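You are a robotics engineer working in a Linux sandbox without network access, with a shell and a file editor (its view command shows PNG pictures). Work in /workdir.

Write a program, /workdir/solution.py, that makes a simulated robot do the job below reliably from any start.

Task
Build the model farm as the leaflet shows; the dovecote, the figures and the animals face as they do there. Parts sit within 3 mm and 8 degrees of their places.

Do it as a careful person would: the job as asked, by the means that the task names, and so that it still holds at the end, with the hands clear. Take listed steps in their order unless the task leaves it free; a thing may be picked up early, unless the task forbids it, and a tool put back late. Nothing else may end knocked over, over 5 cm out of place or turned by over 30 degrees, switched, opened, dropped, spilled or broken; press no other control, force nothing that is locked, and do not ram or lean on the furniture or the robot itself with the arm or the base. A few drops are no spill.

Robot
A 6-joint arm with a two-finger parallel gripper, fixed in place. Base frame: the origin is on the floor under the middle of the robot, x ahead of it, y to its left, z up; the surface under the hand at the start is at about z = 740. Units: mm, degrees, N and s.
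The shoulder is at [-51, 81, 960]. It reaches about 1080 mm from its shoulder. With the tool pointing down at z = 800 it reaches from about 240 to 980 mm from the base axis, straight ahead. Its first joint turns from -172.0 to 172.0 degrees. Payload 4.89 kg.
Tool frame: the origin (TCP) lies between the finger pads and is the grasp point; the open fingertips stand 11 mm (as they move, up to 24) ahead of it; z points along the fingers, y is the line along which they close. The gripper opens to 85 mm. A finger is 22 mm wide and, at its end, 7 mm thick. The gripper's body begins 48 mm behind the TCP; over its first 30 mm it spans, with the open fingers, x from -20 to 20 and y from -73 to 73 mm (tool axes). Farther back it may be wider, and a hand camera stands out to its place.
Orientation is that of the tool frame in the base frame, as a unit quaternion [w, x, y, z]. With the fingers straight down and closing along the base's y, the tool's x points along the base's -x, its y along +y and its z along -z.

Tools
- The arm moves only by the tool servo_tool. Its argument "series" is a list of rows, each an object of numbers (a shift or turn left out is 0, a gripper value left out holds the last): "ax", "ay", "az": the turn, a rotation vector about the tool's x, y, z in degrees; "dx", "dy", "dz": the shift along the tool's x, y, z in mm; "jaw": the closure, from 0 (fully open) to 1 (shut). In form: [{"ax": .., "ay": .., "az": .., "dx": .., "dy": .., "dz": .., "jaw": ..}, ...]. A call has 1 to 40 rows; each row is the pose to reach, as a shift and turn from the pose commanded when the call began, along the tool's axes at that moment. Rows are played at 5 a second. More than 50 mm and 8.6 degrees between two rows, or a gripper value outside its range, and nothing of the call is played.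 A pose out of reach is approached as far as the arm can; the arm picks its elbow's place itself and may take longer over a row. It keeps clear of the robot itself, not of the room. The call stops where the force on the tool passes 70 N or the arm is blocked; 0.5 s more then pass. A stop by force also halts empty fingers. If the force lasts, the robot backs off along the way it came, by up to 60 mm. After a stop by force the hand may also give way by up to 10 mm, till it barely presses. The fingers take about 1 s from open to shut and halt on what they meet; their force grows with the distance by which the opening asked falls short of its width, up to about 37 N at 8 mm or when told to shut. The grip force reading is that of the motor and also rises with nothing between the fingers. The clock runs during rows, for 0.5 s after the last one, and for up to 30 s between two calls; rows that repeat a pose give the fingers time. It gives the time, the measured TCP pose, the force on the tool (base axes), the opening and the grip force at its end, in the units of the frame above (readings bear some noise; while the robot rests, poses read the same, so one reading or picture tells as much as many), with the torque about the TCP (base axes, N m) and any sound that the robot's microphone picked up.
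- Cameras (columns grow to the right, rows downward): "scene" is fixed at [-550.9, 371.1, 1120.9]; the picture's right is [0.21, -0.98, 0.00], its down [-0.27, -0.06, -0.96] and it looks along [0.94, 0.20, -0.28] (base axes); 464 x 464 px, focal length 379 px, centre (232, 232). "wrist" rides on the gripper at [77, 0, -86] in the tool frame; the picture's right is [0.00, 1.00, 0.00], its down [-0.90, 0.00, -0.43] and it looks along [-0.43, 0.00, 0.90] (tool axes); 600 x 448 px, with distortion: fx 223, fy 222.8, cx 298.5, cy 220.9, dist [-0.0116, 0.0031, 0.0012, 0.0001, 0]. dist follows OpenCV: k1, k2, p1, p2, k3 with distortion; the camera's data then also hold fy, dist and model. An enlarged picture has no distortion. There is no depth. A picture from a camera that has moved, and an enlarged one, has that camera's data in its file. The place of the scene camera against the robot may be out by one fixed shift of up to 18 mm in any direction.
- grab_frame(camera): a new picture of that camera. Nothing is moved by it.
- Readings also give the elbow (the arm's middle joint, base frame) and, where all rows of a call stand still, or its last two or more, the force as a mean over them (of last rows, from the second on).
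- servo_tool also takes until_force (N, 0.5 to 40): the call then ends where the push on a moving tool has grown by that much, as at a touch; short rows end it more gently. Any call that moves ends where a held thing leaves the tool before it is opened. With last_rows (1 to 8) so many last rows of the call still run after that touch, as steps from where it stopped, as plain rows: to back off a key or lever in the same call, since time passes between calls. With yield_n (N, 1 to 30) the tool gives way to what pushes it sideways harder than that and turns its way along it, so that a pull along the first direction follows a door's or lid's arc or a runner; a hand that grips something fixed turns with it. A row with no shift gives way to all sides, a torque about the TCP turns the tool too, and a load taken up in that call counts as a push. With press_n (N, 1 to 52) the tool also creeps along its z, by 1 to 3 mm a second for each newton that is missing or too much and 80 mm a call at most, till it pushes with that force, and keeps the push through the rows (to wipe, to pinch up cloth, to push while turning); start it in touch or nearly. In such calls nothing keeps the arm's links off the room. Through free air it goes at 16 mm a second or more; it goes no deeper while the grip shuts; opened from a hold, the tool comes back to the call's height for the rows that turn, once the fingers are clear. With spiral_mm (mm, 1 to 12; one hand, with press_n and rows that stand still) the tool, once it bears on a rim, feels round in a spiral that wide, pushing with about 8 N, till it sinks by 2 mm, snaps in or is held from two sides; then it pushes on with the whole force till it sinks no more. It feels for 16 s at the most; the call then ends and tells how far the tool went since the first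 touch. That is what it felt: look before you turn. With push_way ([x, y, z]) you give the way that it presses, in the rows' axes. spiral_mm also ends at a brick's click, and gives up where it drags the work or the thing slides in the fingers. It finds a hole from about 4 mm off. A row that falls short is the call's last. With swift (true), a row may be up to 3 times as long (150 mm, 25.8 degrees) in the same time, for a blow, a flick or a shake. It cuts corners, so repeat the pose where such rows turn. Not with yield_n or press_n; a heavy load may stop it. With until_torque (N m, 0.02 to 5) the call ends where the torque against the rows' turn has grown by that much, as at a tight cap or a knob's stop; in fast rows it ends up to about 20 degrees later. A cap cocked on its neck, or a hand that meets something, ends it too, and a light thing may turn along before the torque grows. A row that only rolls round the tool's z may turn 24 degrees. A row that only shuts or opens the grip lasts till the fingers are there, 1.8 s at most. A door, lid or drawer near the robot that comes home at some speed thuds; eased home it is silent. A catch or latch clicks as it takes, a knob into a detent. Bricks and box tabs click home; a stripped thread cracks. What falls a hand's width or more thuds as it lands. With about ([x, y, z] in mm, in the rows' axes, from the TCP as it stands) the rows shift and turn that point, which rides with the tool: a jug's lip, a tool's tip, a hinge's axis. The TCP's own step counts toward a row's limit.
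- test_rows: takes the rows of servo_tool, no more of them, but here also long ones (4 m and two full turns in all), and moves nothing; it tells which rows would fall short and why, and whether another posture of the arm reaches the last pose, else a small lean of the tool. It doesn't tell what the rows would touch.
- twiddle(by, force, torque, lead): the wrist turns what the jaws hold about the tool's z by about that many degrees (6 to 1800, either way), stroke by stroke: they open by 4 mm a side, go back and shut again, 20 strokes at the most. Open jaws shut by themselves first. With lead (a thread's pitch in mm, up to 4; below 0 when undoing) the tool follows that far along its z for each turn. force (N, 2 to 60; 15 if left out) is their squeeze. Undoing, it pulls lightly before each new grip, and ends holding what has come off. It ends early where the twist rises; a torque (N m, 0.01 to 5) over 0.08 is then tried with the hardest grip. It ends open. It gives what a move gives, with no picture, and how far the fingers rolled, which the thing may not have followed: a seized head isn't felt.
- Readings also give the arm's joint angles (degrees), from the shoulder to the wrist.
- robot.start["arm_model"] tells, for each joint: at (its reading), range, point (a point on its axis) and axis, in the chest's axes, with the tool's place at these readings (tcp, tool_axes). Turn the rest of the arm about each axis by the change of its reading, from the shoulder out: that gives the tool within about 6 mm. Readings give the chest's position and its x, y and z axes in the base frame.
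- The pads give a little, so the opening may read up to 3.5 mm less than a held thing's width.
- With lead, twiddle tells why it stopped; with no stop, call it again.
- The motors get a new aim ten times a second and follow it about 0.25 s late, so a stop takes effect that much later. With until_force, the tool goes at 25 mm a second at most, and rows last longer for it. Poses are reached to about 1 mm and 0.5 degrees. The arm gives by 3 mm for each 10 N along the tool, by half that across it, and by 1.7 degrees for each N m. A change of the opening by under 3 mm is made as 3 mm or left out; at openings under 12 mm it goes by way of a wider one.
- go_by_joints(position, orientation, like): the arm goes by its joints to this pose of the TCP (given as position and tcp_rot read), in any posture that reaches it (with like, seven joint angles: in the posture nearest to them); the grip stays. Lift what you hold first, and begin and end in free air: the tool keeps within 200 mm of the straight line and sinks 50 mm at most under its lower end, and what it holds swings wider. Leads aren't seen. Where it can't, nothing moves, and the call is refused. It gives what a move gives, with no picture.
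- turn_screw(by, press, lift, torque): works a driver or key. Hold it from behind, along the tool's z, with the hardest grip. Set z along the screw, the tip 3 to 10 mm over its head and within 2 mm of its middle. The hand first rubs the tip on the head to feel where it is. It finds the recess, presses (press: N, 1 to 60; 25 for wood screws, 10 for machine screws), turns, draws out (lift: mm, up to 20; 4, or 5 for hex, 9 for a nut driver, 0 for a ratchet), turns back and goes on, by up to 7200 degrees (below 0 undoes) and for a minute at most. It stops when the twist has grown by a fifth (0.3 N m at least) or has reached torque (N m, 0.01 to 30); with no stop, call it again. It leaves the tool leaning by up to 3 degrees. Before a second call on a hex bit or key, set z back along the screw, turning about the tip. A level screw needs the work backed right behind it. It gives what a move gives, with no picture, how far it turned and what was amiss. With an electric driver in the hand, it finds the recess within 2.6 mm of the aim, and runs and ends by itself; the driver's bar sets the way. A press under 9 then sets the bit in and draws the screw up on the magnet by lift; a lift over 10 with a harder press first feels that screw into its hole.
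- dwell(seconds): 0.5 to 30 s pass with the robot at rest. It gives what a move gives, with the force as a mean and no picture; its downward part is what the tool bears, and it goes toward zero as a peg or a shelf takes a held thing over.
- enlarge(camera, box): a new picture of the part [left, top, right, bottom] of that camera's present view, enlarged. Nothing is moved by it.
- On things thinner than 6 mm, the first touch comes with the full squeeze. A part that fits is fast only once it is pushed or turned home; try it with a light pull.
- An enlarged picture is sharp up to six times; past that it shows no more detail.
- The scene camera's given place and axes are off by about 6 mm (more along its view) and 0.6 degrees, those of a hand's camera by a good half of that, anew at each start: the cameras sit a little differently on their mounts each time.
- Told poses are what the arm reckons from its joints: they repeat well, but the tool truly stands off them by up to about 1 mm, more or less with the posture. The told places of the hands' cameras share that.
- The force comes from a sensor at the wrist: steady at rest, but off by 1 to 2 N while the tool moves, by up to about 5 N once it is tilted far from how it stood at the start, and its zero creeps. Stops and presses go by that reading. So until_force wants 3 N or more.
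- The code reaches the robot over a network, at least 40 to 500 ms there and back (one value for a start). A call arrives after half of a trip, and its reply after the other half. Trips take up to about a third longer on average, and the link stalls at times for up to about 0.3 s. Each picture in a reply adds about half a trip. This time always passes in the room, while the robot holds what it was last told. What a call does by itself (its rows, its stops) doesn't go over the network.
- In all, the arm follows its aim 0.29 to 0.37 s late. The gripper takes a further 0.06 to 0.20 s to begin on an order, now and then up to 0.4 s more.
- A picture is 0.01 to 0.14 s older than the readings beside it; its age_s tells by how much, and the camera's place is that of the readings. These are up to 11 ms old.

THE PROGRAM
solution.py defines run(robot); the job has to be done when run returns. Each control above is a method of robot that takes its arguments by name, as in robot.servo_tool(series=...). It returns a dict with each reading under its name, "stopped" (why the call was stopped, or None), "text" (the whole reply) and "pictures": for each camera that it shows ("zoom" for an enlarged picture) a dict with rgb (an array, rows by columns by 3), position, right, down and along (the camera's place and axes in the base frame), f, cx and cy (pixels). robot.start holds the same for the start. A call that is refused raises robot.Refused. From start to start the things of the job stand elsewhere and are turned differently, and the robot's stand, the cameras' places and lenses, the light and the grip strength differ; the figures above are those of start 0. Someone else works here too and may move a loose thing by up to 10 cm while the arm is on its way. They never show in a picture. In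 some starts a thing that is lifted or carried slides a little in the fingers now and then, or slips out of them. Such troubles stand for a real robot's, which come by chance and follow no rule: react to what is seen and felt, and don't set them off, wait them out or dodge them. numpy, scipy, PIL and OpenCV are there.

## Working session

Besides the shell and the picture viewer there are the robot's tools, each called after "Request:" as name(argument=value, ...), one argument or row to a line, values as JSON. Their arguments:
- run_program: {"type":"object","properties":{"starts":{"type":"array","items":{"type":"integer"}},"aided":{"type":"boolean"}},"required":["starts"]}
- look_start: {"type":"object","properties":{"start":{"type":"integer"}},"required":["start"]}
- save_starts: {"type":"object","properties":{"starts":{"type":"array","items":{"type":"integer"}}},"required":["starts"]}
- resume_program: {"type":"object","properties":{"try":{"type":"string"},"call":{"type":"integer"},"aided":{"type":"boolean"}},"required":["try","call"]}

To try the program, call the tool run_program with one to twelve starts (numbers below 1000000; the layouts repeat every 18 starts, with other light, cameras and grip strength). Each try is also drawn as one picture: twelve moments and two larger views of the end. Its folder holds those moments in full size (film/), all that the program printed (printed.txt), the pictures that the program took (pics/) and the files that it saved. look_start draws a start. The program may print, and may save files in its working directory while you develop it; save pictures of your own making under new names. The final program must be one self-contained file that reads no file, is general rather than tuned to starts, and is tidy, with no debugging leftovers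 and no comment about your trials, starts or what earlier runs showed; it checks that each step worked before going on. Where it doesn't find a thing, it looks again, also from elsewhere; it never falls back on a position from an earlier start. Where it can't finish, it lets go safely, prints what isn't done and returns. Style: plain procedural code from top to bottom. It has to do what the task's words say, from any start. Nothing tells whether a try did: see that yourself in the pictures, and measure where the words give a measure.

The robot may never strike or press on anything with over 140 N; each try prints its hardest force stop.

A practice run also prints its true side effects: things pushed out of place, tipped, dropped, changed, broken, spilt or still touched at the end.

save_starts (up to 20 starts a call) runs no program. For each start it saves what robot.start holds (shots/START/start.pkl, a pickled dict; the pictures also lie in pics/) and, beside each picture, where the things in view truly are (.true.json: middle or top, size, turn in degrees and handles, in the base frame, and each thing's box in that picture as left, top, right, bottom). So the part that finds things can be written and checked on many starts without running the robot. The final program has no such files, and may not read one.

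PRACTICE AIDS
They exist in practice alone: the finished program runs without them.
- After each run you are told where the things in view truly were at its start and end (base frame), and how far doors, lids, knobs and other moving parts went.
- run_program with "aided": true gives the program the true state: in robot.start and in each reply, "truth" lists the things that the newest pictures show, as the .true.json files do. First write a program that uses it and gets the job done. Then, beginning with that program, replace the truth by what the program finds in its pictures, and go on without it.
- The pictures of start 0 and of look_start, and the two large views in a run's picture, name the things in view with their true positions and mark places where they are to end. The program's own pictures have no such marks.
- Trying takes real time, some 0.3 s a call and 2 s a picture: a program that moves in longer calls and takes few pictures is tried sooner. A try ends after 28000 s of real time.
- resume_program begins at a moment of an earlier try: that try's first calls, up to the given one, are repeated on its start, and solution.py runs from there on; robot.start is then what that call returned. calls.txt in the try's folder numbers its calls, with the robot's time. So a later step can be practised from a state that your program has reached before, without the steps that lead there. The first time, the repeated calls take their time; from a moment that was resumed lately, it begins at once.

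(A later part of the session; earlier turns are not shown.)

```bash
cd /workdir/dev; ls; wc -l src/*.py; cat src/i_work.py
```

```text
__pycache__
around.py
base.py
build.py
cal3.npy
chk.py
col.out
col.pkl
col.py
colfit.py
dtrace.py
e1.py
e2.py
e3.py
e4.py
ed.py
ends.py
facing.pkl
facing2.pkl
fin.py
final_031.py
final_040.py
geo.py
hc.py
lib.py
lint.py
m1.png
m2.png
m3.png
m4.png
meas.py
mkref.py
mont.py
odd.sh
p_a.out
p_b.out
pl.py
plate.py
pt.sh
recal.pkl
recal.py
ref
ref_bak
seq.py
show.py
sm.py
src
src_023
src_025
src_028
src_030
src_038
src_040
st.py
t1.py
t10.py
t11.py
t11b.py
t12.py
t13.py
t14.py
t15.py
t16.py
t17.py
t18.py
t19.py
t2.py
t20.py
t21.py
t22.py
t23.py
t24.py
t25.py
t26.py
t27.py
t28.py
t29.py
t3.py
t30.py
t31.py
t32.py
t33.py
t34.py
t35.py
t36.py
t37.py
t38.py
t4.py
t5.py
t6.py
t7.py
t8.py
t9.py
tr.py
tune.out
tune.py
x_cal.py
x_can.py
x_can2.py
x_can3.py
x_cyp.py
x_fine.py
x_probe.py
x_survey.py
   204 src/a_geom.py
   192 src/b_parts.py
    84 src/c_kinds.py
   139 src/d_see.py
   247 src/e_arm.py
   175 src/f_plate.py
   332 src/g_search.py
   224 src/h_plan.py
   512 src/i_work.py
    52 src/j_run.py
  2161 total


# ------------------------------------------------------------------------------------------------------------ finding

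def lose(part):
    part.last, part.pose = part.last if part.pose is None else part.pose, None


def fit_plate(job, views, shifts):
    """The plate's pose as the views show it, sought from each of the shifts, and the mean share of matched edges."""
    others = [(shape, T, 1.5) for shape, T, _ in obstacles(job)[1:]]
    fits = [fit_pose(job.lawn, pose(shift) @ job.plate, views, others, (6, 4, 2, 1), (3, 3, .05, .01, .01, 1))
            for shift in shifts]
    trace(job, "plate", np.array([mean_share(fits[0][1])]), fits[0][0][:3, 3], turn_vector(fits[0][0])[2])  # DEV
    return max(((T, mean_share(shares)) for T, shares in fits), key=lambda fit: fit[1])


def track_plate(job, views):
    """The plate lies loose. If the views hint that it has been pushed, it is pictured anew from all sides, and all
    that is on it goes along."""
    T, share = fit_plate(job, views, [0 * X])
    if share < .3 or share > .55 and np.abs(apply(T, job.lawn.every) - apply(job.plate, job.lawn.every)).max() > 1.3:
        T, share = fit_plate(job, plate_views(job), cube(0 * X, (5, 5, 0))[::2].tolist() + [0 * X])
        trace(job, "note plate", share, T[:3, 3], turn_vector(T)[2])  # DEV
        if share > .6:
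            for thing in [part for part in (sitter(job, place) for place in job.places) if part] + job.places:
                thing.pose = T @ inverse(job.plate) @ thing.pose
            job.plate = T


def refit(job, part, views, reaches, slack):
    """Fits a part's pose anew. Gives the share of matched edges, the pose and how many views showed it."""
    others = obstacles(job, part)
    fits = [fit_pose(part.kind.shape, part.pose @ T, views, others, reaches, slack) for T in part.kind.play]
    T, shares = fits[np.argmax([mean_share(shares, 0) + .04 * (k == 0) for k, (_, shares) in enumerate(fits)])]
    return mean_share(shares, 0), true_facing(part.kind, T, views, others), np.isfinite(shares).sum()


def review(job, views):
    """Checks each known part that two or more of the views show, from the last step back; one that is not where it
    was counts as lost. The barn's roof in its place vouches for the parts that it covers."""
    track_plate(job, views)
    for part in [part for part in job.parts[::-1] if part.pose is not None]:
        share, T, count = refit(job, part, views_of(part.kind, part.pose, views), (1.5, 1, .8), (1, 1, .3, .7, .7, 2))
        if count > 1:  # DEV
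            trace(job, "review", part.kind.name, float(share), distance(part.kind, part.pose, T))  # DEV
        if count > 1 and (share < .45 or distance(part.kind, part.pose, T) > 3):
            lose(part)
        elif part.kind.build is barn_roof and any(part is sitter(job, place) for place in job.places):
            break


def survey(job, azimuths, rows):
    """Pictures the table in rows of tiles from several sides and finds all parts. Gives the views."""
    tiles = [(x, y, 15) for x in (-420, -140, 140, 420) for y in rows[::1 if x in (-420, 140) else -1]]
    views = []
    map_heights(job)
    for azimuth in azimuths:
        tiles.reverse()
        for tile in tiles:
            views += look(job, np.array(tile), (140, 95, 20), azimuth, 33, 380)
    review(job, views)
    find_parts(job, views, (TABLE_AREA[0], (rows[0] - 94, rows[-1] + 110)))
    return views


def look_around(job, spot, radius, least=.68):
    """Pictures the surroundings of a spot from four sides and finds the parts there anew."""
    views = []
    map_heights(job)
    for azimuth, slant in ((-150, 35), (-30, 35), (90, 20), (-90, 42)):
        views += look(job, np.r_[spot[:2], 20], (radius + 30, radius + 30, 20), azimuth, slant, 230 + radius)
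    review(job, views)
    region = [np.clip((middle - radius, middle + radius), *span) for middle, span in zip(spot, TABLE_AREA)]
    find_parts(job, views, region, least)


def make_sure(job, part):
    """Follows up a hint of a part, if there is one. Tells whether the part's pose is known then."""
    if part.hint is not None:
        lose(part)
        look_around(job, apply(part.hint, part.kind.centre), 70)
        part.hint = None
    return part.pose is not None


def recover(job, part):
    """Tells whether a part's pose is known or can be found. It is sought where it was and all over the table, then
    again with the gap by the leaflet, and at last where it was with less rigour."""
    spot = None if part.last is None else apply(part.last, part.kind.centre)
    for radius, azimuths, rows in ((130, (-115, -15, 150), (-160, 25)), (190, (-165, -65, 40), (-160, 10, 180))):
        if not make_sure(job, part) and len(rows) > 2:
            close_in(job)
        if part.pose is None and spot is not None:
            look_around(job, spot, radius)
        if not make_sure(job, part):
            survey(job, azimuths, rows)
    if not make_sure(job, part) and spot is not None:
        look_around(job, spot, 60, .45)
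        part.hint = None
    return part.pose is not None


# ----------------------------------------------------------------------------------------------------------- handling

FAR = 16  # a part that has moved farther than this in the fingers is put down and gripped anew
HOPS = np.array(sorted(itertools.product(range(-2, 3), range(-2, 3), [0]), key=np.linalg.norm)[:13])


def picture_of(job, kind, T, margin):
    points = apply(T, kind.corners)
    return snap(job, np.vstack([points + margin * way for way in (X, -X, Y, -Y)]))


def still_there(job, part, view, least, slack):
    """Checks that at least such a share of a part's edges shows where it should, and that it faces as was thought.
    Corrects its pose."""
    share, T, _ = refit(job, part, [view], (2.5, 1.5, 1, .7), slack)
    trace(job, "there", part.kind.name, share, T[:3, 3] - part.pose[:3, 3], turn_vector(T @ inverse(part.pose)))  # DEV
    if share < least or np.linalg.norm(apply(T, part.kind.centre) - apply(part.pose, part.kind.centre)) > 6:
        lose(part)
        return False
    turned, part.pose = angle(T[:3, 0], part.pose[:3, 0]) > 45, T
    return not turned


def let_go(job, gap):
    """Opens the fingers and draws the hand back till it is clear of everything."""
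    set_jaw(job, gap)
    map_heights(job)
    back = job.tool @ pose(-45 * Z)
    clear = clear_of_all(job, back, 85)
    move(job, glide(job, job.tool, back, 9) + glide(job, back, clear, 20) + [clear] * 2)


def release(job, part, gap):
    part.last = job.tool @ job.held
    let_go(job, min(gap, 85))


def hover(job, tool, gap):
    """Travels to a pose a little way back from this one, with the fingers so far open. Tells whether it got there."""
    map_heights(job)
    return travel(job, clear_of_all(job, tool @ pose(-45 * Z), gap), gap)


def grasp(job, tool, deeper=0):
    """Goes in to a pose, and so much deeper if there is room, and shuts the fingers. Tells whether it got there."""
    back, near, end = (tool @ pose(depth * Z) for depth in (-45, -4, deeper))
    if move(job, glide(job, job.tool, back, 5) + glide(job, back, near, 5) + [near], until_force=5):
        move(job, glide(job, job.tool, end, 1) + [end] * 2, until_force=5)
    there = (inverse(tool) @ job.tool)[2, 3] > -1.5
    if there:
        set_jaw(job, 0)
    return there


def pick_up(job, part, plan, tries):
    """Grips a part and lifts it, if it is still where it was seen, and tells whether it did. job.held is then its pose
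    in the tool's frame."""
    gap = min(plan.width + plan.spare, 85)
    if not hover(job, part.pose @ plan.grip, gap):
        part.failed.append(plan.grip)
        return False
    view = picture_of(job, part.kind, part.pose, 12)
    if not still_there(job, part, view, max(.35, .68 - .08 * tries), (1.5, 1.5, .1, .1, .1, 2)):
        return False
    tool = part.pose @ plan.grip
    there = grasp(job, tool, 2.5 if plan.width < 8 else 0)
    trace(job, "gripped", part.kind.name, there, plan.width, job.gap)  # DEV
    if not there or not -6 < job.gap - plan.width < 3.5 or job.gap < 2:
        part.failed.append(plan.grip)
        let_go(job, gap)
        lose(part)
        return False
    off = inverse(job.tool) @ tool
    job.held = pose(off[:3, 3] * (1, 0, 1)) @ turn(Y, turn_vector(off)[1]) @ inverse(plan.grip)
    job.burden, job.hold = part.kind, job.gap
    lose(part)
    map_heights(job)
    move(job, [raised(job.tool, height) for height in (2, 5, 9, 14, 20, 20)])
    return True


def slide(job, part, shift):
    """Presses on a part with the shut fingertips and draws it along the ground."""
    points = apply(part.pose, part.kind.body.skin.at)
    middle = apply(part.pose, part.kind.centre)
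    top = np.r_[middle[:2], points[np.linalg.norm((points - middle)[:, :2], axis=1) < 8, 2].max()]
    tools = np.array([pose(top + Z * 11 * np.sin(np.radians(abs(lean)))) @ turn(Z, yaw) @ turn(Y, 180 + lean)
                      @ pose(-finger_tip(0) * Z) for yaw in range(0, 360, 15) for lean in (0, -15, 15, -30, 30)])
    costs = sum(room_cost(job, pose(step + 3 * Z) @ tools, np.zeros(len(tools), int), {0: 0})[0]
                for step in (0 * X, shift))
    tool, shares = tools[costs.argmin()], np.r_[0, np.linspace(0, 1, min(5 + int(np.linalg.norm(shift) / 2), 34)), 1]
    part.pose = pose(shift) @ part.pose
    lose(part)
    if np.isfinite(costs).any() and travel(job, clear_of_all(job, raised(tool, 25), job.gap), 0):
        if go(job, raised(tool, 5), stride=5, until_force=4) and feel(job, -Z, [.7] * 14, 3):
            move(job, [pose(shift * share) @ job.tool for share in shares], press_n=5, push_way=downwards(job))
        go(job, raised(job.tool, 50), stride=10)


def downwards(job):
    return (-Z @ job.aim[:3, :3]).round(4).tolist()


def sinking(job):
    """The way in which a part slides between the pads, in the tool's frame."""
    return unit(np.multiply(downwards(job), (1, 0, 1)))


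def pad_widths(job, poses, count):
    """How wide the held part is between the pads in each of these poses, going by so many points of its surface."""
    x, y, z = spread(poses, job.burden.body.skin.at[:count]).T
    padded = (np.abs(x) < 11) & (np.abs(z - finger_tip(job.gap) + PAD / 2) < PAD / 2)
    return np.where(padded, y, -99).max(0) - np.where(padded, y, 99).min(0)


def holding(job):
    """Tells whether the part is still between the fingers. If they have closed further, they get time to shut; a part
    that stops them has slid to where it is that much thinner."""
    if job.gap < job.hold - 1.5:
        trace(job, "note narrowed", job.hold, job.gap)  # DEV
        set_jaw(job, 0)
        drops = np.arange(0, 60, 2)
        poses = np.array([pose(drop * sinking(job)) for drop in drops]) @ job.held
        widths = pad_widths(job, poses, 5000)
        job.held = poses[np.argmin(np.abs(widths[0] - widths - job.hold + job.gap) + .08 * drops)]
        trace(job, "note shut", job.gap, (job.held - poses[0])[:3, 3], widths[:16])  # DEV
        job.hold = job.gap
    return job.gap > 1.5


def height_over(job, held, goal):
    return (job.tool @ held - goal)[2, 3]


def fit_held(job, kind, held, view, give=1.):
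    """Fits a held part's pose in the tool's frame to a view. Gives a merit and the pose. The merit is the share of
    matched edges; where few edges show, it stays near the middle."""
    twist = 1.5 if kind.build in (finial, cypress, *FIGURES) else .7
    rock = 3 if kind.build is sheep else .7
    T, shares = fit_pose(kind.true, job.tool @ held, [view], obstacles(job), (1.5 * give, 1.5, 1, .7, .5),
                         (give, .6, .5 * give ** 2, rock, 2 * give, twist), job.tool)
    count = len(outline(kind.true, T, view, obstacles(job) + view.hand)[0])
    return (np.nan_to_num(shares[0]) * count + .6 * 20) / (count + 20), inverse(job.tool) @ T


def far_slips(job, kind, view):
    """Of all poses to which the held part may have slid and swung between the pads, the few that suit a view best."""
    shifts = np.array([pose((x, 0, z)) for x in range(-24, 25, 3) for z in range(-12, 58, 3)])
    poses = np.vstack([shifts @ turn(Y, swing) @ job.held for swing in range(-48, 49, 6)])
    poses = poses[np.abs(pad_widths(job, poses, 600) - job.gap) < 3]
    prepare(job, [view], [])
    return distinct(kind, poses, WEIGHTS @ likeness(job, kind, job.tool @ poses, [view], 80, 3))


def see_held(job, kind, view, gauged):
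    """How the held part sits in the hand, as a view shows it: a merit and the pose.

    As a rule it sits as it did, but it may have slid and swung. If its height has just been gauged, after it failed
    to go in, then a swing or a shift to the side is likely.
    """
    fits = [fit_held(job, kind, job.held, view)]
    if gauged or fits[0][0] < .8:
        shifts = np.outer((0, -3, 3), np.cross(Y, sinking(job))) if gauged else np.outer((0, 4, 8), sinking(job))
        guesses = [pose(shift) @ turn(Y, swing) @ job.held for shift in shifts for swing in (0, -7, 7)]
        fits += [fit_held(job, kind, guess, view, 1.6) for guess in guesses + far_slips(job, kind, view)]
    doubts = [(.06 if gauged and abs(height_over(job, T, job.tool @ job.held)) < 2.5 else .16)
              + .15 * (distance(kind, job.held, T) > FAR) + (merit < .68) for merit, T in fits[1:]]
    best = np.argmax([merit - doubt for (merit, _), doubt in zip(fits, [0] + doubts)])
    job.fits = fits  # DEV
    trace(job, "held", kind.name, best, fits[0][0], max(f[0] for f in fits) if best == 0 else fits[best][0], (fits[best][1] @ inverse(job.held))[:3, 3], turn_vector(fits[best][1] @ inverse(job.held)), "HELD", job.held[:3].round(4).ravel().tolist())  # DEV
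    return fits[best]


def see_seat(job, place, T, view):
    """The share of a place's edges that a view shows, and by how much the place lies off its expected pose. T is the
    pose of the part that is to go there."""
    others = [(part.kind.shape, part.pose, 1.5) for part in job.parts
              if part.pose is not None and part.kind.build not in place.bearers] + [(place.kind.shape, T, .6)]
    U, shares = fit_pose(place.seat, job.plate, [view], others, (3, 2, 1.3, .8, .5),
                         (1.2, 1.2, .15, .01, .01, .7 if place.bearers else .1), raised(place.pose, place.kind.depth))
    seat = U @ inverse(job.plate) if shares[0] > .5 else np.eye(4)
    trace(job, "seat", shares, apply(seat, place.pose[:3, 3]) - place.pose[:3, 3], turn_vector(seat)[2])  # DEV
    return shares[0], seat


def carry(job, kind, goal, gauged=False):
    """Takes the held part over its goal, so high that it hits nothing if it slides down in the fingers, and looks at
    it there. Tells whether it got there and sits about as it did."""
    before = job.held
    if not holding(job) or distance(kind, before, job.held) > FAR:
        return False
    load = apply(job.held, kind.cloud)
    load = np.vstack([load, load + Z * max(finger_tip(job.gap) - load[:, 2].min() - 10, 0)])
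    tool = goal @ inverse(job.held)
    tool = raised(tool, 18 - headroom(job.wide[-1:], tool[None], np.vstack([hand(round(job.gap)).cloud, load]))[0, 0])
    if not (any(holding(job) and travel(job, tool, load=load) for _ in range(3)) and holding(job)):
        return False
    merit, job.held = see_held(job, kind, picture_of(job, kind, job.tool @ job.held, 20), gauged)
    return merit > .35 and distance(kind, before, job.held) < FAR


def spare_spot(job, part):
    """A pose on open ground in which the held part can be left with the least turning, or None."""
    grips = [(inverse(job.held), round(job.gap))]
    rests = sorted(part.kind.rests, key=lambda down: -down @ job.held[2, :3])
    spots = (free_spot(job, part, down, grips, grips) for down in rests)
    return next((spot for spot in spots if spot is not None), None)


def put_down(job, part, goal):
    """Lowers the held part to a pose on open ground. If none is given, or the part has slid too far for it, it goes to
    a spare spot."""
    for _ in range(3):
        goal = spare_spot(job, part) if goal is None and holding(job) else goal
        if goal is not None and carry(job, part.kind, goal):
            target = raised(goal, 9) @ inverse(job.held)
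            if move(job, glide(job, job.tool, target, 4) + [target], until_force=4):
                feel(job, -Z, [.7] * 28 + [2] * 30, 3)
            part.pose = raised(job.tool @ job.held, -height_over(job, job.held, goal))
            return
        goal = None
    if holding(job):
        feel(job, -Z, [2] * 150, 3)


def touch_down(job, goal, depth):
    """Lowers the held part towards its goal till it meets something, slowly at the socket's rim and floor."""
    seat, height = goal @ inverse(job.held), height_over(job, job.held, goal)
    over = raised(seat, height)
    move(job, glide(job, job.tool, over, 2)[:-1] + [over] * 2)
    heights = np.r_[height:depth + 2.5:-1.3, depth + 2.5:depth - 2:-.6, depth - 2.5:1.5:-1, 1.5:-5:-.6]
    if move(job, [raised(seat, level) for level in heights[heights < height]], until_force=4):
        feel(job, -Z, [.8] * 15)
    trace(job, "down", height_over(job, job.held, goal))  # DEV


def lift_off(job, height):
    move(job, [raised(job.aim, rise) for rise in np.linspace(1, height, 4)])


def line_up(job, place, goal):
    """Lowers the held part till it is just over its place, and looks at both. Gives the goal as it is seen there, or
    None if the place is not as it should be."""
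    kind = place.kind
    over = raised(goal, kind.depth + 9) @ inverse(job.held)
    move(job, glide(job, job.tool, over, 4) + [over] * 2, until_force=4)
    if blind(job, job.tool[None], goal[:3, 3] + (kind.depth + 9) * Z)[0] or not holding(job):
        return goal
    view = picture_of(job, kind, job.tool @ job.held, 26)
    before = job.held  # DEV
    merit = fit_held(job, kind, job.held, view)[0]  # DEV
    job.held = fit_held(job, kind, job.held, view)[1]
    trace(job, "held", kind.name, 0, merit, merit, (job.held @ inverse(before))[:3, 3], turn_vector(job.held @ inverse(before)), "HELD", before[:3].round(4).ravel().tolist())  # DEV
    share, seat = see_seat(job, place, job.tool @ job.held, view)
    return None if share < .5 and place.tries < 3 else seat @ goal


def insert(job, depth, felt, goal, firm, attempt):
    """Leads the held part from just over its goal into it. Tells whether it went in, both by its pose in the hand as
    it is seen and as it was felt.

    The first two attempts go straight in, and in the second a firm grip feels round in a spiral; later ones try spot
    after spot.
    """
    for number, shift in enumerate(HOPS[:1 if attempt < 2 else None]):
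        if number:
            lift_off(job, depth + 4.5 - min(height_over(job, job.held, goal), depth))
        if holding(job):
            touch_down(job, pose(shift @ job.farm[:3, :3]) @ goal, depth)
        left = height_over(job, job.held, goal)
        if holding(job) and 1.5 < left < (depth + 9 if firm and attempt < 2 else depth - 4):
            spiral = {"spiral_mm": 2.5} if attempt == 1 and left > depth - 4 else {}
            move(job, [job.aim] * 5, press_n=8, push_way=downwards(job), **spiral)
            trace(job, "spiral" if spiral else "press", height_over(job, job.held, goal))  # DEV
        left = max(height_over(job, job.held, goal), height_over(job, felt, goal))
        if not holding(job) or left < depth / 2 - .5:
            return holding(job) and left > -5
    return False


def gauge(job, goal, depth):
    """Touches the rim beside a socket with the held part, to feel how far this has sunk in the fingers. Tells whether
    the rim is about where it should be."""
    lift_off(job, depth + 5 - min(height_over(job, job.held, goal), 0))
    goals = np.array([pose(apply(turn(Z, heading), 4.5 * X)) @ goal for heading in (45, 135, 225, 315)])
    costs = room_cost(job, raised(goals, depth) @ inverse(job.held), np.full(4, round(job.gap)), {0: 0})[0]
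    touch_down(job, goals[costs.argmin()], depth)
    early = height_over(job, job.held, goal) - depth
    trace(job, "gauge", early)  # DEV
    if 1.2 < early < FAR:
        job.held = pose(sinking(job) * early / (sinking(job) @ downwards(job))) @ job.held
    return -5 < early < FAR


def set_in(job, place, plan):
    """Carries the held part to its place and sets it in. Gives its pose there, or None if it did not go in."""
    kind = place.kind
    for attempt in range(4):
        felt = job.held
        goal = line_up(job, place, plan.goal) if carry(job, kind, plan.goal, attempt % 2) else None
        if goal is None or insert(job, kind.depth, felt, goal, kind.grips.flaws[plan.number] < 5, attempt):
            return goal
        job.held = felt
        if attempt == 3 or not holding(job) or not gauge(job, goal, kind.depth):
            return None


def check_place(job, part):
    """Looks whether the plate has moved and whether a part that was just let go of stands in its place."""
    lawn = cube((*part.pose[:2, 3] * .6, 10), (110, 80, 10))
    view = snap(job, np.vstack([apply(part.pose, part.kind.corners), lawn]))
    track_plate(job, [view])
    still_there(job, part, view, .6, (1, 1, .5, .5, .5, 2))


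def straighten(job, part, place):
    """Stands the canopy upright if it leans in its holes, by a pinch across its eaves. Its feet then stand off to the
    other side, so the pinch aims beyond the middle, and farther each time that it leans the same way. The fingers
    open only a little, so that it comes to rest between them."""
    grips, sides = part.kind.grips, []
    while len(sides) < 5 and part is sitter(job, place) and angle(part.pose[:3, 2], Z) > 3:
        sides.append(np.sign(part.pose[1, 2]))
        map_heights(job, part)
        costs = room_cost(job, place.pose @ grips.tools, grips.widths, {16: 0})[0] + grips.flaws
        costs[(np.abs(grips.tools[:, 1, 1]) < .99) | (grips.widths < 20)] = np.inf
        tool = place.pose @ pose(-sides[-1] * (.2 + .4 * sides.count(sides[-1])) * Y) @ grips.tools[costs.argmin()]
        trace(job, "note straighten", angle(part.pose[:3, 2], Z) * sides[-1], costs.min())  # DEV
        if np.isfinite(costs).any() and hover(job, tool, grips.widths[costs.argmin()] + 18):
            view = picture_of(job, part.kind, place.pose, 24)
            grasp(job, see_seat(job, place, part.pose, view)[1] @ tool)
            let_go(job, job.gap + 3.5)
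            part.pose = place.pose
            check_place(job, part)


def carry_out(job, part, place, plan):
    """Takes a part to a rest or into its place, as planned."""
    trace(job, "PLAN", part.kind.name, plan.final, plan.cost, plan.width, plan.spare, plan.grip[:3, 3], "y", plan.grip[:3, 1], "z", plan.grip[:3, 2], "from", part.pose[:3, 3], "to", plan.goal[:3, 3])  # DEV
    if not pick_up(job, part, plan, place.tries):
        return
    if not plan.final:
        put_down(job, part, plan.goal)
        release(job, part, plan.width + 12)
        return
    part.pose = set_in(job, place, plan)
    if part.pose is None:
        part.failed.append(plan.grip)
        put_down(job, part, None)
        release(job, part, plan.width + 12)
        for spot in (apply(part.last, part.kind.centre), 0 * X):
            look_around(job, spot, 140)
        return
    release(job, part, plan.width + 6)
    check_place(job, part)
    if part.kind.build is canopy:
        straighten(job, part, place)


def empty_places(job):
    return [place for place in job.places if sitter(job, place) is None]


def loose_parts(job):
    seated = [sitter(job, place) for place in job.places]
    return [part for part in job.parts if all(part is not other for other in seated)]


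def on_plate(job, part):
    points = apply(inverse(job.plate) @ part.pose, part.kind.cloud)
    return (np.abs(points[:, :2] - (-5, 0)) < (147, 80)).all(1).any()


def blocks(part, place):
    return gaps(place.kind.body, apply(inverse(place.pose) @ part.pose, part.kind.cloud)).min() < 0


def shift_one(job, parts, place):
    """Moves one of the parts towards the place that is due, or aside if it belongs elsewhere. If none can be gripped,
    one is slid to where it can. Tells whether there was a way."""
    homes = [next(home for home in empty_places(job) if home.kind is part.kind) for part in parts]
    plans = [(find_plan(job, part, home, home is not place), part) for part, home in zip(parts, homes)]
    plans = [(plan, part) for plan, part in plans if plan is not None]
    if plans:
        plan, part = min(plans, key=lambda entry: entry[0].cost)
        carry_out(job, part, place, plan)
        return True
    for part, home in zip(parts, homes):
        shift = find_slide(job, part, home)
        trace(job, "no plan", part.kind.name)  # DEV
        trace(job, "slide", shift)  # DEV
        if shift is not None:
            slide(job, part, shift)
            return True
    return False


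def fill(job, place):
    """Makes one move towards filling a place. Whatever has fallen on the plate is taken off it first."""
    for part in loose_parts(job):
        if (part.kind is place.kind or part.pose is not None and on_plate(job, part)) and not recover(job, part):
            place.tries += 3
    known = [part for part in loose_parts(job) if part.pose is not None]
    fallen, due = [part for part in known if on_plate(job, part)], [part for part in known if part.kind is place.kind]
    free = not any(blocks(part, place) for part in fallen)
    if not (sitter(job, place) or shift_one(job, fallen, place) or free and shift_one(job, due, place)):
        place.tries += 2
        close_in(job)
        for part in due:
            lose(part)
```

```bash
cd /workdir/dev; cat src/j_run.py; cat src/c_kinds.py; sed -n 1,224p src/h_plan.py
```

```text
# --------------------------------------------------------------------------------------------------------------- job

TRIES = 11  # for each place


def begin(robot):
    """The state of the job. Until the plate is found, the farm's frame is the base frame."""
    start = robot.start
    job = SimpleNamespace(robot=robot, farm=np.eye(4), mount=np.zeros(7), lens=make_view(start["pictures"]["wrist"]),
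                          furniture=solid(furniture()), burden=None, held=None, hold=0, stand=None,
                          shoulder=np.add(start["chest position"], start["arm_model"]["point"][0]))
    read(job, start)
    job.aim, job.camera = job.tool, inverse(job.told) @ job.lens.told
    set_leaflet(job, pose((152, 132, TABLE)), 575)  # all the room that it may take
    lawn = model(plate(), area=1e4)
    job.lawn, job.plate = trimmed(lawn, lawn.rim.at[:, 2] > PLATE_TOP - 1), np.eye(4)
    job.parts, job.places = make_parts(job.lawn)
    seams = model([(WOOD, points) for _, points in furniture() + plate()[1:]], area=1e5).rim.at
    job.seams = seams[(seams[:, 2] > TABLE - 1) & (seams[:, 1] < 200)]
    return job


def finished(job):
    """Tells whether all places are filled, or the one that is due has had all its tries."""
    return all(place.tries > TRIES for place in empty_places(job)[:1])


def fill_places(job):
    """Fills the places in the leaflet's order, as long as there is hope."""
    while not finished(job):
        place = empty_places(job)[0]
        place.tries += 1
        fill(job, place)


def run(robot):
    job = begin(robot)
    if not calibrate(job):
        print("Not done: the base plate was not found.")
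        return
    job.stand = find_leaflet(survey(job, (-140, -40, 90), (-160, 25)))
    for part in job.parts:
        recover(job, part)
    for _ in range(3):
        fill_places(job)
        look_around(job, np.zeros(2), 140)
        if finished(job):
            break
    missing = [place.kind.name for place in empty_places(job)]
    print("Not done: " + ", ".join(missing) if missing else "The farm is built.")


# ------------------------------------------------------------------------------------------------------------- kinds

# For each shape: how many turns about its upright axis look alike, how deep it goes into its place, and the slots
# that the trays have for it.
KINDS = {long_wall: (2, 10, [(-275, 80)]), short_wall: (2, 10, [(-389.5, 80), (-389.5, 5)]),
         post: (4, 10, [(-325, 10), (-275, 10)]), donkey: (1, 10, [(-220, 10)]), beam: (2, 10, []),
         barn_roof: (2, 7, []), well: (2, 10, [(300, 65)]), dovecote_foot: (1, 10, [(220, 65)]), canopy: (2, 14, []),
         dovecote_loft: (1, 8, []), dovecote_roof: (4, 8, []), finial: (8, 12, []),
         cypress: (4, 10, [(375, 80), (375, 10)]), sheep: (1, 10, [(325, -70)]), shepherd: (1, 10, [(210, -20)]),
         flower_seller: (1, 10, [(265, -20)]), hen_keeper: (1, 10, [(320, -10)])}

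# The leaflet's steps in their order: the shape, its place and the shapes that it is lined up with, if not the plate.
STEPS = [(short_wall, (-134, 39, 10), []), (short_wall, (-16, 39, 10), []), (long_wall, (-75, 70, 10), []),
         (post, (-134, -3, 10), []), (post, (-16, -3, 10), []), (donkey, (-75, 25, 10), []),
         (beam, (-75, -3, 73), [post]), (barn_roof, (-75, 35, 78), []),
         (well, (50, -48, 10), []), (dovecote_foot, (80, 45, 10), []),
         (canopy, (50, -48, 28), [well]), (dovecote_loft, (80, 45, 62), [dovecote_foot]),
         (dovecote_roof, (80, 45, 104), [dovecote_loft]), (finial, (80, 45, 139), [dovecote_roof]),
         (cypress, (27, 62, 10), []), (cypress, (132, 55, 10), []), (sheep, (-73, -60, 10), []),
         (shepherd, (-127, -58, 10), []), (flower_seller, (-15, -58, 10), []), (hen_keeper, (115, -52, 10), [])]

SIGHTS = unit([p for p in itertools.product(range(-2, 3), repeat=3) if 2 in np.abs(p)])
SPOTS = 200


def resting_faces(shape, centre, tipping):
    """The directions that can point down with the shape at rest, even if it is tipped by so many degrees."""
    planes = ConvexHull(shape.every - centre).equations
    faces = []
    for normal in planes[np.argsort(-planes[:, 3]), :3]:
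        rays = apply(turn_onto(Z, normal), [apply(turn(Z, a) @ turn(X, tipping), Z) for a in range(0, 360, 45)])
        exits = planes[(rays @ planes[:, :3].T / -planes[:, 3]).argmax(1), :3]
        if (exits @ normal > .9995).all() and all(face @ normal < .99 for face in faces):
            faces.append(normal)
    return faces


def edges_seen(shape, eye):
    chosen = facing_edges(shape, eye)[0][:2 * SPOTS]
    return chosen[~hidden(shape, shape.rim.at[chosen], eye, -.05)]


def make_kind(build):
    folds, depth, slots = KINDS[build]
    shape, body = model(build()), model(bulk(build))
    if build is beam:  # its long edges look like those of any dark seam, so its ends count for more
        shape = trimmed(shape, (np.abs(shape.rim.at[:, 0]) > 50) | (RANDOM.random(len(shape.rim.at)) < .35))
    middles = [(c.min(0) + c.mean(0) * 2 + c.max(0)) / 4 for c in body.corners]
    centre = np.average(middles, 0, [h.area for h in body.hulls])
    spots, normals = shape.skin.at[:SPOTS], shape.skin.normal[:SPOTS]
    showing = np.array([np.maximum(normals @ way, 0) * ~hidden(shape, spots, 500 * way, -.05) for way in SIGHTS])
    lines = np.array([np.resize(edges_seen(shape, 500 * way), SPOTS) for way in SIGHTS])
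    alike = [turn(Z, 360 * k / folds) for k in range(folds)]
    if build in (beam, long_wall):
        alike += [T @ pose(2 * shape.middle) @ turn(X, 180) for T in alike]
    play = [turn(X, lean) for lean in ((0, -3.5, 3.5, -7, 7) if build is canopy else (0,))]  # loose in its holes
    rests = resting_faces(body, centre, 4)
    if build is dovecote_roof:  # too flat to be set upright from its side, but let go at a slant it rights itself
        rests += [apply(turn(axis, 30), -Z) for axis in (X, -X, Y, -Y)]
    corners = body.every[ConvexHull(body.every).vertices]
    carved = build in (donkey, sheep, cypress, *FIGURES)
    true = trimmed(shape, (shape.rim.piece == 0) | (RANDOM.random(len(shape.rim.at)) < (.15 if carved else 1)))
    marks = cdist(shape.rim.at * (-1, -1, 1), shape.rim.at).min(1) > 1.2
    return SimpleNamespace(build=build, name=build.__name__.replace("_", " "), shape=shape, body=body, true=true,
                           marks=marks, centre=centre, alike=alike, depth=depth, slots=slots, lines=lines,
                           showing=showing.astype(np.float32), corners=corners, play=play, grips=None,
                           cloud=np.vstack([corners, body.rim.at[:250], body.skin.at[:150]]),
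                           lies=[-Z] + resting_faces(body, centre, 0), rests=rests)


def make_parts(lawn):
    """One record for each part and one for each place; places are in the order of the steps."""
    kinds = {build: make_kind(build) for build in KINDS}
    parts = [SimpleNamespace(kind=kinds[build], pose=None, last=None, hint=None, failed=[]) for build, _, _ in STEPS]
    places = []
    for build, at, bearers in STEPS:
        pieces = [(material, points + spot) for other, spot, _ in STEPS if other in bearers
                  for material, points in other()]
        near = np.linalg.norm((lawn.rim.at - at)[:, :2], axis=1) < 130
        seat = model(pieces, 1., 1e4) if bearers else trimmed(lawn, near)
        places.append(SimpleNamespace(kind=kinds[build], pose=pose(at), bearers=bearers, seat=seat, tries=0))
    return parts, places


# ------------------------------------------------------------------------------------------------------------- grips

TABLE_AREA = ((-560, 550), (-254, 300))
PAD = 36  # the length of a finger's pad
LANES = np.array([0, 3, 7, 11, 15, 19, 24, 32, 45, 60])
BITES = np.array([5.5, 7.5, 9.5, 12, 15, 18, 21, 25, 29, 34, 40, 47, 55, 63])
SPARES = {5: 2.5, 9: 1, 16: 0}  # by how much the fingers may be opened wider than the part, and the cost of it
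REGRIP = 9  # the cost of putting a part down and taking it up anew


def closing_ways(kind):
    """The directions along which the fingers may close on a part: across two opposite flats."""
    if kind.build in FIGURES:
        return [X] + [apply(turn(Z, a), X) for a in range(18, 180, 36)]
    if kind.build is cypress:
        return [apply(turn(Z, a), X) for a in range(15, 180, 30)]
    if kind.build is finial:
        return [apply(turn(Z, a), X) for a in np.arange(22.5, 180, 45)]
    return [X, Y, Z]


def pinches(points, facing, centre, spacing):
    """The sound pinches of a part that is given in the tool's axes: rows of the TCP, the width and a flaw.

    facing is the part of each point's normal that lies along the closing direction. Of pinches that lie closer
    together than spacing, the best is kept.
    """
    best = {}
    for lane in np.unique(np.r_[LANES, -LANES]) + centre[0]:
        aside = np.abs(points[:, 0] - lane)
        if (aside < 7).sum() < 10:
            continue
        near = aside < 23
        (x, y, z), aside, normal = points[near].T, aside[near], facing[near]
        tips = z[aside < 11].min() + BITES[:, None]
        pad = (aside < 10) & (z < tips - 1) & (z > tips - PAD)
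        high, low = np.where(pad, y, -999).max(1, keepdims=True), np.where(pad, y, 999).min(1, keepdims=True)
        bulging = ((y > high + 1.2) | (y < low - 1.2)) & (z < tips + 2) & ((aside < 13) | (z < tips - PAD))
        sides = pad & (y > high - .5) & (normal > .96), pad & (y < low + .5) & (normal < -.96)
        for k in np.flatnonzero((np.minimum(sides[0].sum(1), sides[1].sum(1)) > 1) & ~bulging.any(1)):
            width = (high - low)[k, 0]
            patches = [np.c_[x[side[k]], z[side[k]]] for side in sides]
            middles = [patch.mean(0) for patch in patches]
            sizes = [np.sqrt(patch.var(0).sum()) for patch in patches]
            depth = tips[k, 0] - finger_tip(min(width, 85))
            skew = np.linalg.norm(middles[0] - middles[1]) - sum(sizes)
            if 4 < width < 77 and skew < 2 and z.min() > depth - 43 and points[:, 2].min() > depth - 56:
                contact = np.mean(middles, 0)
                flaw = ((np.linalg.norm(contact - centre[::2]) + 12) / (np.mean(sizes) + 2) * .7 + max(skew + 2, 0) * .3
                        + abs(contact[0] - lane) * .25 + abs(lane - centre[0]) * .03
                        + max(7 - tips[k, 0] + contact[1], 0) * .4)
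                group = k, round((lane - centre[0]) / spacing)
                if flaw < best.get(group, [11])[-1]:
                    best[group] = lane, (high + low)[k, 0] / 2, depth, width, flaw
    return best.values()


def holds(kind, way):
    """The pieces of a part that may be pinched along a direction, as sets of their numbers."""
    return [range(len(kind.body.hulls))] + [[0], [1]] * int(kind.build is canopy and way[0] == 1)


def find_grips(kind):
    """All sound grips of a part: the tool's poses in the part's frame, the widths and the flaws."""
    if kind.grips is None:
        skin, tools, rows = kind.body.skin, [], []
        spacing = 4 if kind.build is cypress else 16  # the cypresses' places are tight
        for y, pieces in [(way, pieces) for way in closing_ways(kind) for pieces in holds(kind, way)]:
            points, normals, mine = skin.at[:5000], skin.normal[:5000], np.isin(skin.piece[:5000], pieces)
            for degrees in range(0, 360, 15):
                z = apply(turn(y, degrees), unit(np.cross(y, X if abs(y[0]) < .5 else Z)))
                axes = np.c_[np.cross(y, z), y, z]
                for *place, width, flaw in pinches(points[mine] @ axes, normals[mine] @ y, kind.centre @ axes, spacing):
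                    rest = points[~mine][:600] @ axes - place
                    if all((gaps(hand(min(round(width) + spare, 85)).front, rest) > 1).all() for spare in (0, 8, 16)):
                        tools += [pose(axes @ place, axes), pose(axes @ place, axes * (-1, -1, 1))]
                        rows += [(width, flaw)] * 2
        widths, flaws = np.array(rows).T
        kind.grips = SimpleNamespace(tools=np.array(tools), widths=widths.round().astype(int), flaws=flaws)
    return kind.grips


@functools.cache
def sweep(width, spare):
    """Points of the hand as it opens from a width and draws back."""
    shut, wide = hand(width).cloud, hand(min(width + spare, 85)).cloud
    return np.vstack([wide, shut[shut[:, 2] > finger_tip(width) - 3], wide[::5] - 20 * Z, wide[2::5] - 45 * Z])


def lean_cost(cosines):
    degrees = np.degrees(np.arccos(np.clip(cosines, -1, 1)))
    return np.where(degrees < 62, (degrees / 28) ** 2 + degrees / 30, np.inf)


def room_cost(job, tools, widths, spares):
    """For tool poses: a cost for leaning, awkward postures and lack of room, and the best of the spare openings."""
    costs = np.full((len(spares), len(tools)), np.inf)
    fit = leeway(job, np.array([tools, raised(tools, 70), raised(tools @ pose(-45 * Z), 70)])).min(0) > 3
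    base = lean_cost(-tools[:, 2, 2]) + 2 * (leeway(job, tools) < 40)
    for width in np.unique(widths):
        chosen = np.flatnonzero(fit & np.isfinite(base) & (widths == width))
        for number, (spare, cost) in enumerate(spares.items()):
            room = headroom(job.wide, tools[chosen], sweep(width, spare))
            costs[number, chosen] = np.where(room[0] > 1.2, cost + (2, 4, 1.5) @ np.clip(1 - room / 5, 0, 1), np.inf)
            chosen = chosen[room[0] > 1.2]
    return base + costs.min(0), np.array(list(spares))[costs.argmin(0)]


def rest_pose(kind, down):
    """The part at rest on the board with this direction pointing down, its centre over the origin."""
    T = turn_onto(down, -Z) @ pose(-kind.centre)
    return raised(T, -apply(T, kind.corners)[:, 2].min())


def rest_costs(kind):
    """For each way that the part can rest and each grip: the cost of that grip on open ground."""
    grips = find_grips(kind)
    costs = np.full((len(kind.rests), len(grips.tools)), np.inf)
    for number, down in enumerate(kind.rests):
        tools = rest_pose(kind, down) @ grips.tools
        leans = lean_cost(-tools[:, 2, 2])
        for width in np.unique(grips.widths):
            chosen = np.flatnonzero(np.isfinite(leans) & (grips.widths == width))
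            room = (tools[chosen, 2, :3] @ sweep(width, 9).T).min(1) + tools[chosen, 2, 3]
            costs[number, chosen] = np.where(room > 2, leans[chosen] + 7 * np.clip(1 - room / 5, 0, 1), np.inf)
    return costs


def blind(job, tools, spot):
    """For each tool pose: whether something stands between the hand's camera and the spot."""
    eyes = (tools @ job.camera)[:, None, :3, 3]
    line = spot + (eyes - spot) * np.linspace(.1, 1, 25)[:, None]
    return (line[..., 2] < job.heights.take(cells(line))).any(1)


def goal_costs(job, place):
    """For each grip: the cost of setting the part into its place with it, and the part's pose there. The camera should
    see the place, and not from straight above, where the part hides its own foot."""
    kind, grips = place.kind, find_grips(place.kind)
    goals = place.pose @ np.array(kind.alike)
    mouth = place.pose[:3, 3] + (kind.depth + 5) * Z
    costs = np.array([room_cost(job, tools, grips.widths, {6: 0})[0]
                      + 1.5 * blind(job, raised(tools, kind.depth), mouth)
                      + 4 * (unit((tools @ job.camera)[:, :3, 3] - place.pose[:3, 3])[:, 2] > .97)
                      for tools in goals[:, None] @ grips.tools])
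    return costs.min(0), goals[costs.argmin(0)]


def find_plan(job, part, place, aside=False):
    """The cheapest grip for the part as it lies. It leads to the place, or else to a rest from where a better grip
    can be had; for a part that is only to be moved aside, always to a rest. Gives None if there is no way."""
    kind, grips = part.kind, find_grips(part.kind)
    map_heights(job, part)
    direct, goals = goal_costs(job, place)
    resting = rest_costs(kind)
    onward = direct = direct + grips.flaws
    for _ in range(3):
        seconds = resting + onward
        detours = resting + .6 * grips.flaws + seconds.min(1, keepdims=True) + REGRIP
        rests, onward = np.where(detours.min(0) < direct, detours.argmin(0), -1), np.minimum(detours.min(0), direct)
    if aside:
        rests, onward = detours.argmin(0), detours.min(0)
    tools = part.pose @ grips.tools
    useful = np.flatnonzero(np.isfinite(onward))
    costs, spares = room_cost(job, tools[useful], grips.widths[useful], SPARES)
    costs += onward[useful]
    for failed in part.failed:
        costs += 4 * np.exp(-np.linalg.norm(grips.tools[useful] - failed, axis=(1, 2)) / 8)
    for best in np.argsort(costs)[:40]:
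        k = useful[best]
        if np.isfinite(costs[best]):
            second = seconds[rests[k]].argmin()  # second ^ 1 is the same grip with the camera on the other side
            first, *others = ((grips.tools[n], grips.widths[n]) for n in (k, second, second ^ 1))
            goal = goals[k] if rests[k] < 0 else free_spot(job, part, kind.rests[rests[k]], [first], others)
            if goal is not None:
                return SimpleNamespace(number=k, grip=grips.tools[k], width=grips.widths[k], spare=spares[best],
                                       goal=goal, final=rests[k] < 0, cost=costs[best])
    return None


def free_spot(job, part, down, firsts, seconds):
    """A pose on the bare board with room all round, in which one of the first grips and one of the second can be used.
    A grip is the tool's pose in the part's frame and the width."""
    kind = part.kind
    lying = rest_pose(kind, down)
    spots = np.array([(x, y, 0) for x in range(-375, 376, 25) for y in (-165, -140, -115, -60)])
    poses = np.array([pose(spot) @ turn(Z, yaw) @ lying for spot in spots for yaw in range(0, 360, 30)])
    ring = apply(lying, kind.cloud[::3]) * (1, 1, 0)
    halo = apply(inverse(lying), np.vstack([ring + 12 * way for way in (X, -X, Y, -Y)]))
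    poses = poses[(headroom(job.wide[-1:], poses, halo)[0] > -.5) & (headroom([-job.heights], poses, halo)[0] < .5)]
    costs = np.linalg.norm(poses[:, :2, 3], axis=1) / 200
    for grips in (firsts, seconds):
        costs += np.min([room_cost(job, poses @ tool, np.full(len(poses), width), {16: 0})[0]
                         for tool, width in grips], 0)
    return poses[costs.argmin()] if np.isfinite(costs).any() else None


def find_slide(job, part, place):
    """For a part that is hemmed in: a short shift along the ground after which it can be gripped well, or None."""
    kind, start, found = part.kind, part.pose, []
    if apply(start, kind.corners)[:, 2].min() > PLATE_TOP + 5:
        return None
    map_heights(job, part)
    middle, least = apply(start, kind.centre), min(headroom([job.heights], start[None], kind.cloud)[0, 0], 0) - 2.5
    for length in (10, 25, 50, 90, 140):
        for shift in [apply(turn(Z, heading), length * X) for heading in range(0, 360, 45)]:
            path = np.array([pose(shift * share) @ start for share in np.linspace(0, 1, 8)])
            if headroom([job.heights], path, kind.cloud).min() > least and on_table(middle + shift, 14):
                flat = lower(job, kind, levelled(kind, path[-1])[None])[0]
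                part.pose = flat if borne(job, kind, flat) else path[-1]
                plan = find_plan(job, part, place)
                steps = np.abs(job.heights.take(cells(cube(middle + shift, 12))) - job.heights.take(cells(middle)))
                if plan is not None:
                    found.append((plan.cost + length / 10 + steps.mean() + RANDOM.uniform(0, 4), shift))
        if found and length > 10:
            break
    part.pose = start
    return min(found, key=lambda entry: entry[0])[1] if found else None


def on_table(point, margin):
    return all(low + margin < value < high - margin for value, (low, high) in zip(point, TABLE_AREA))
```

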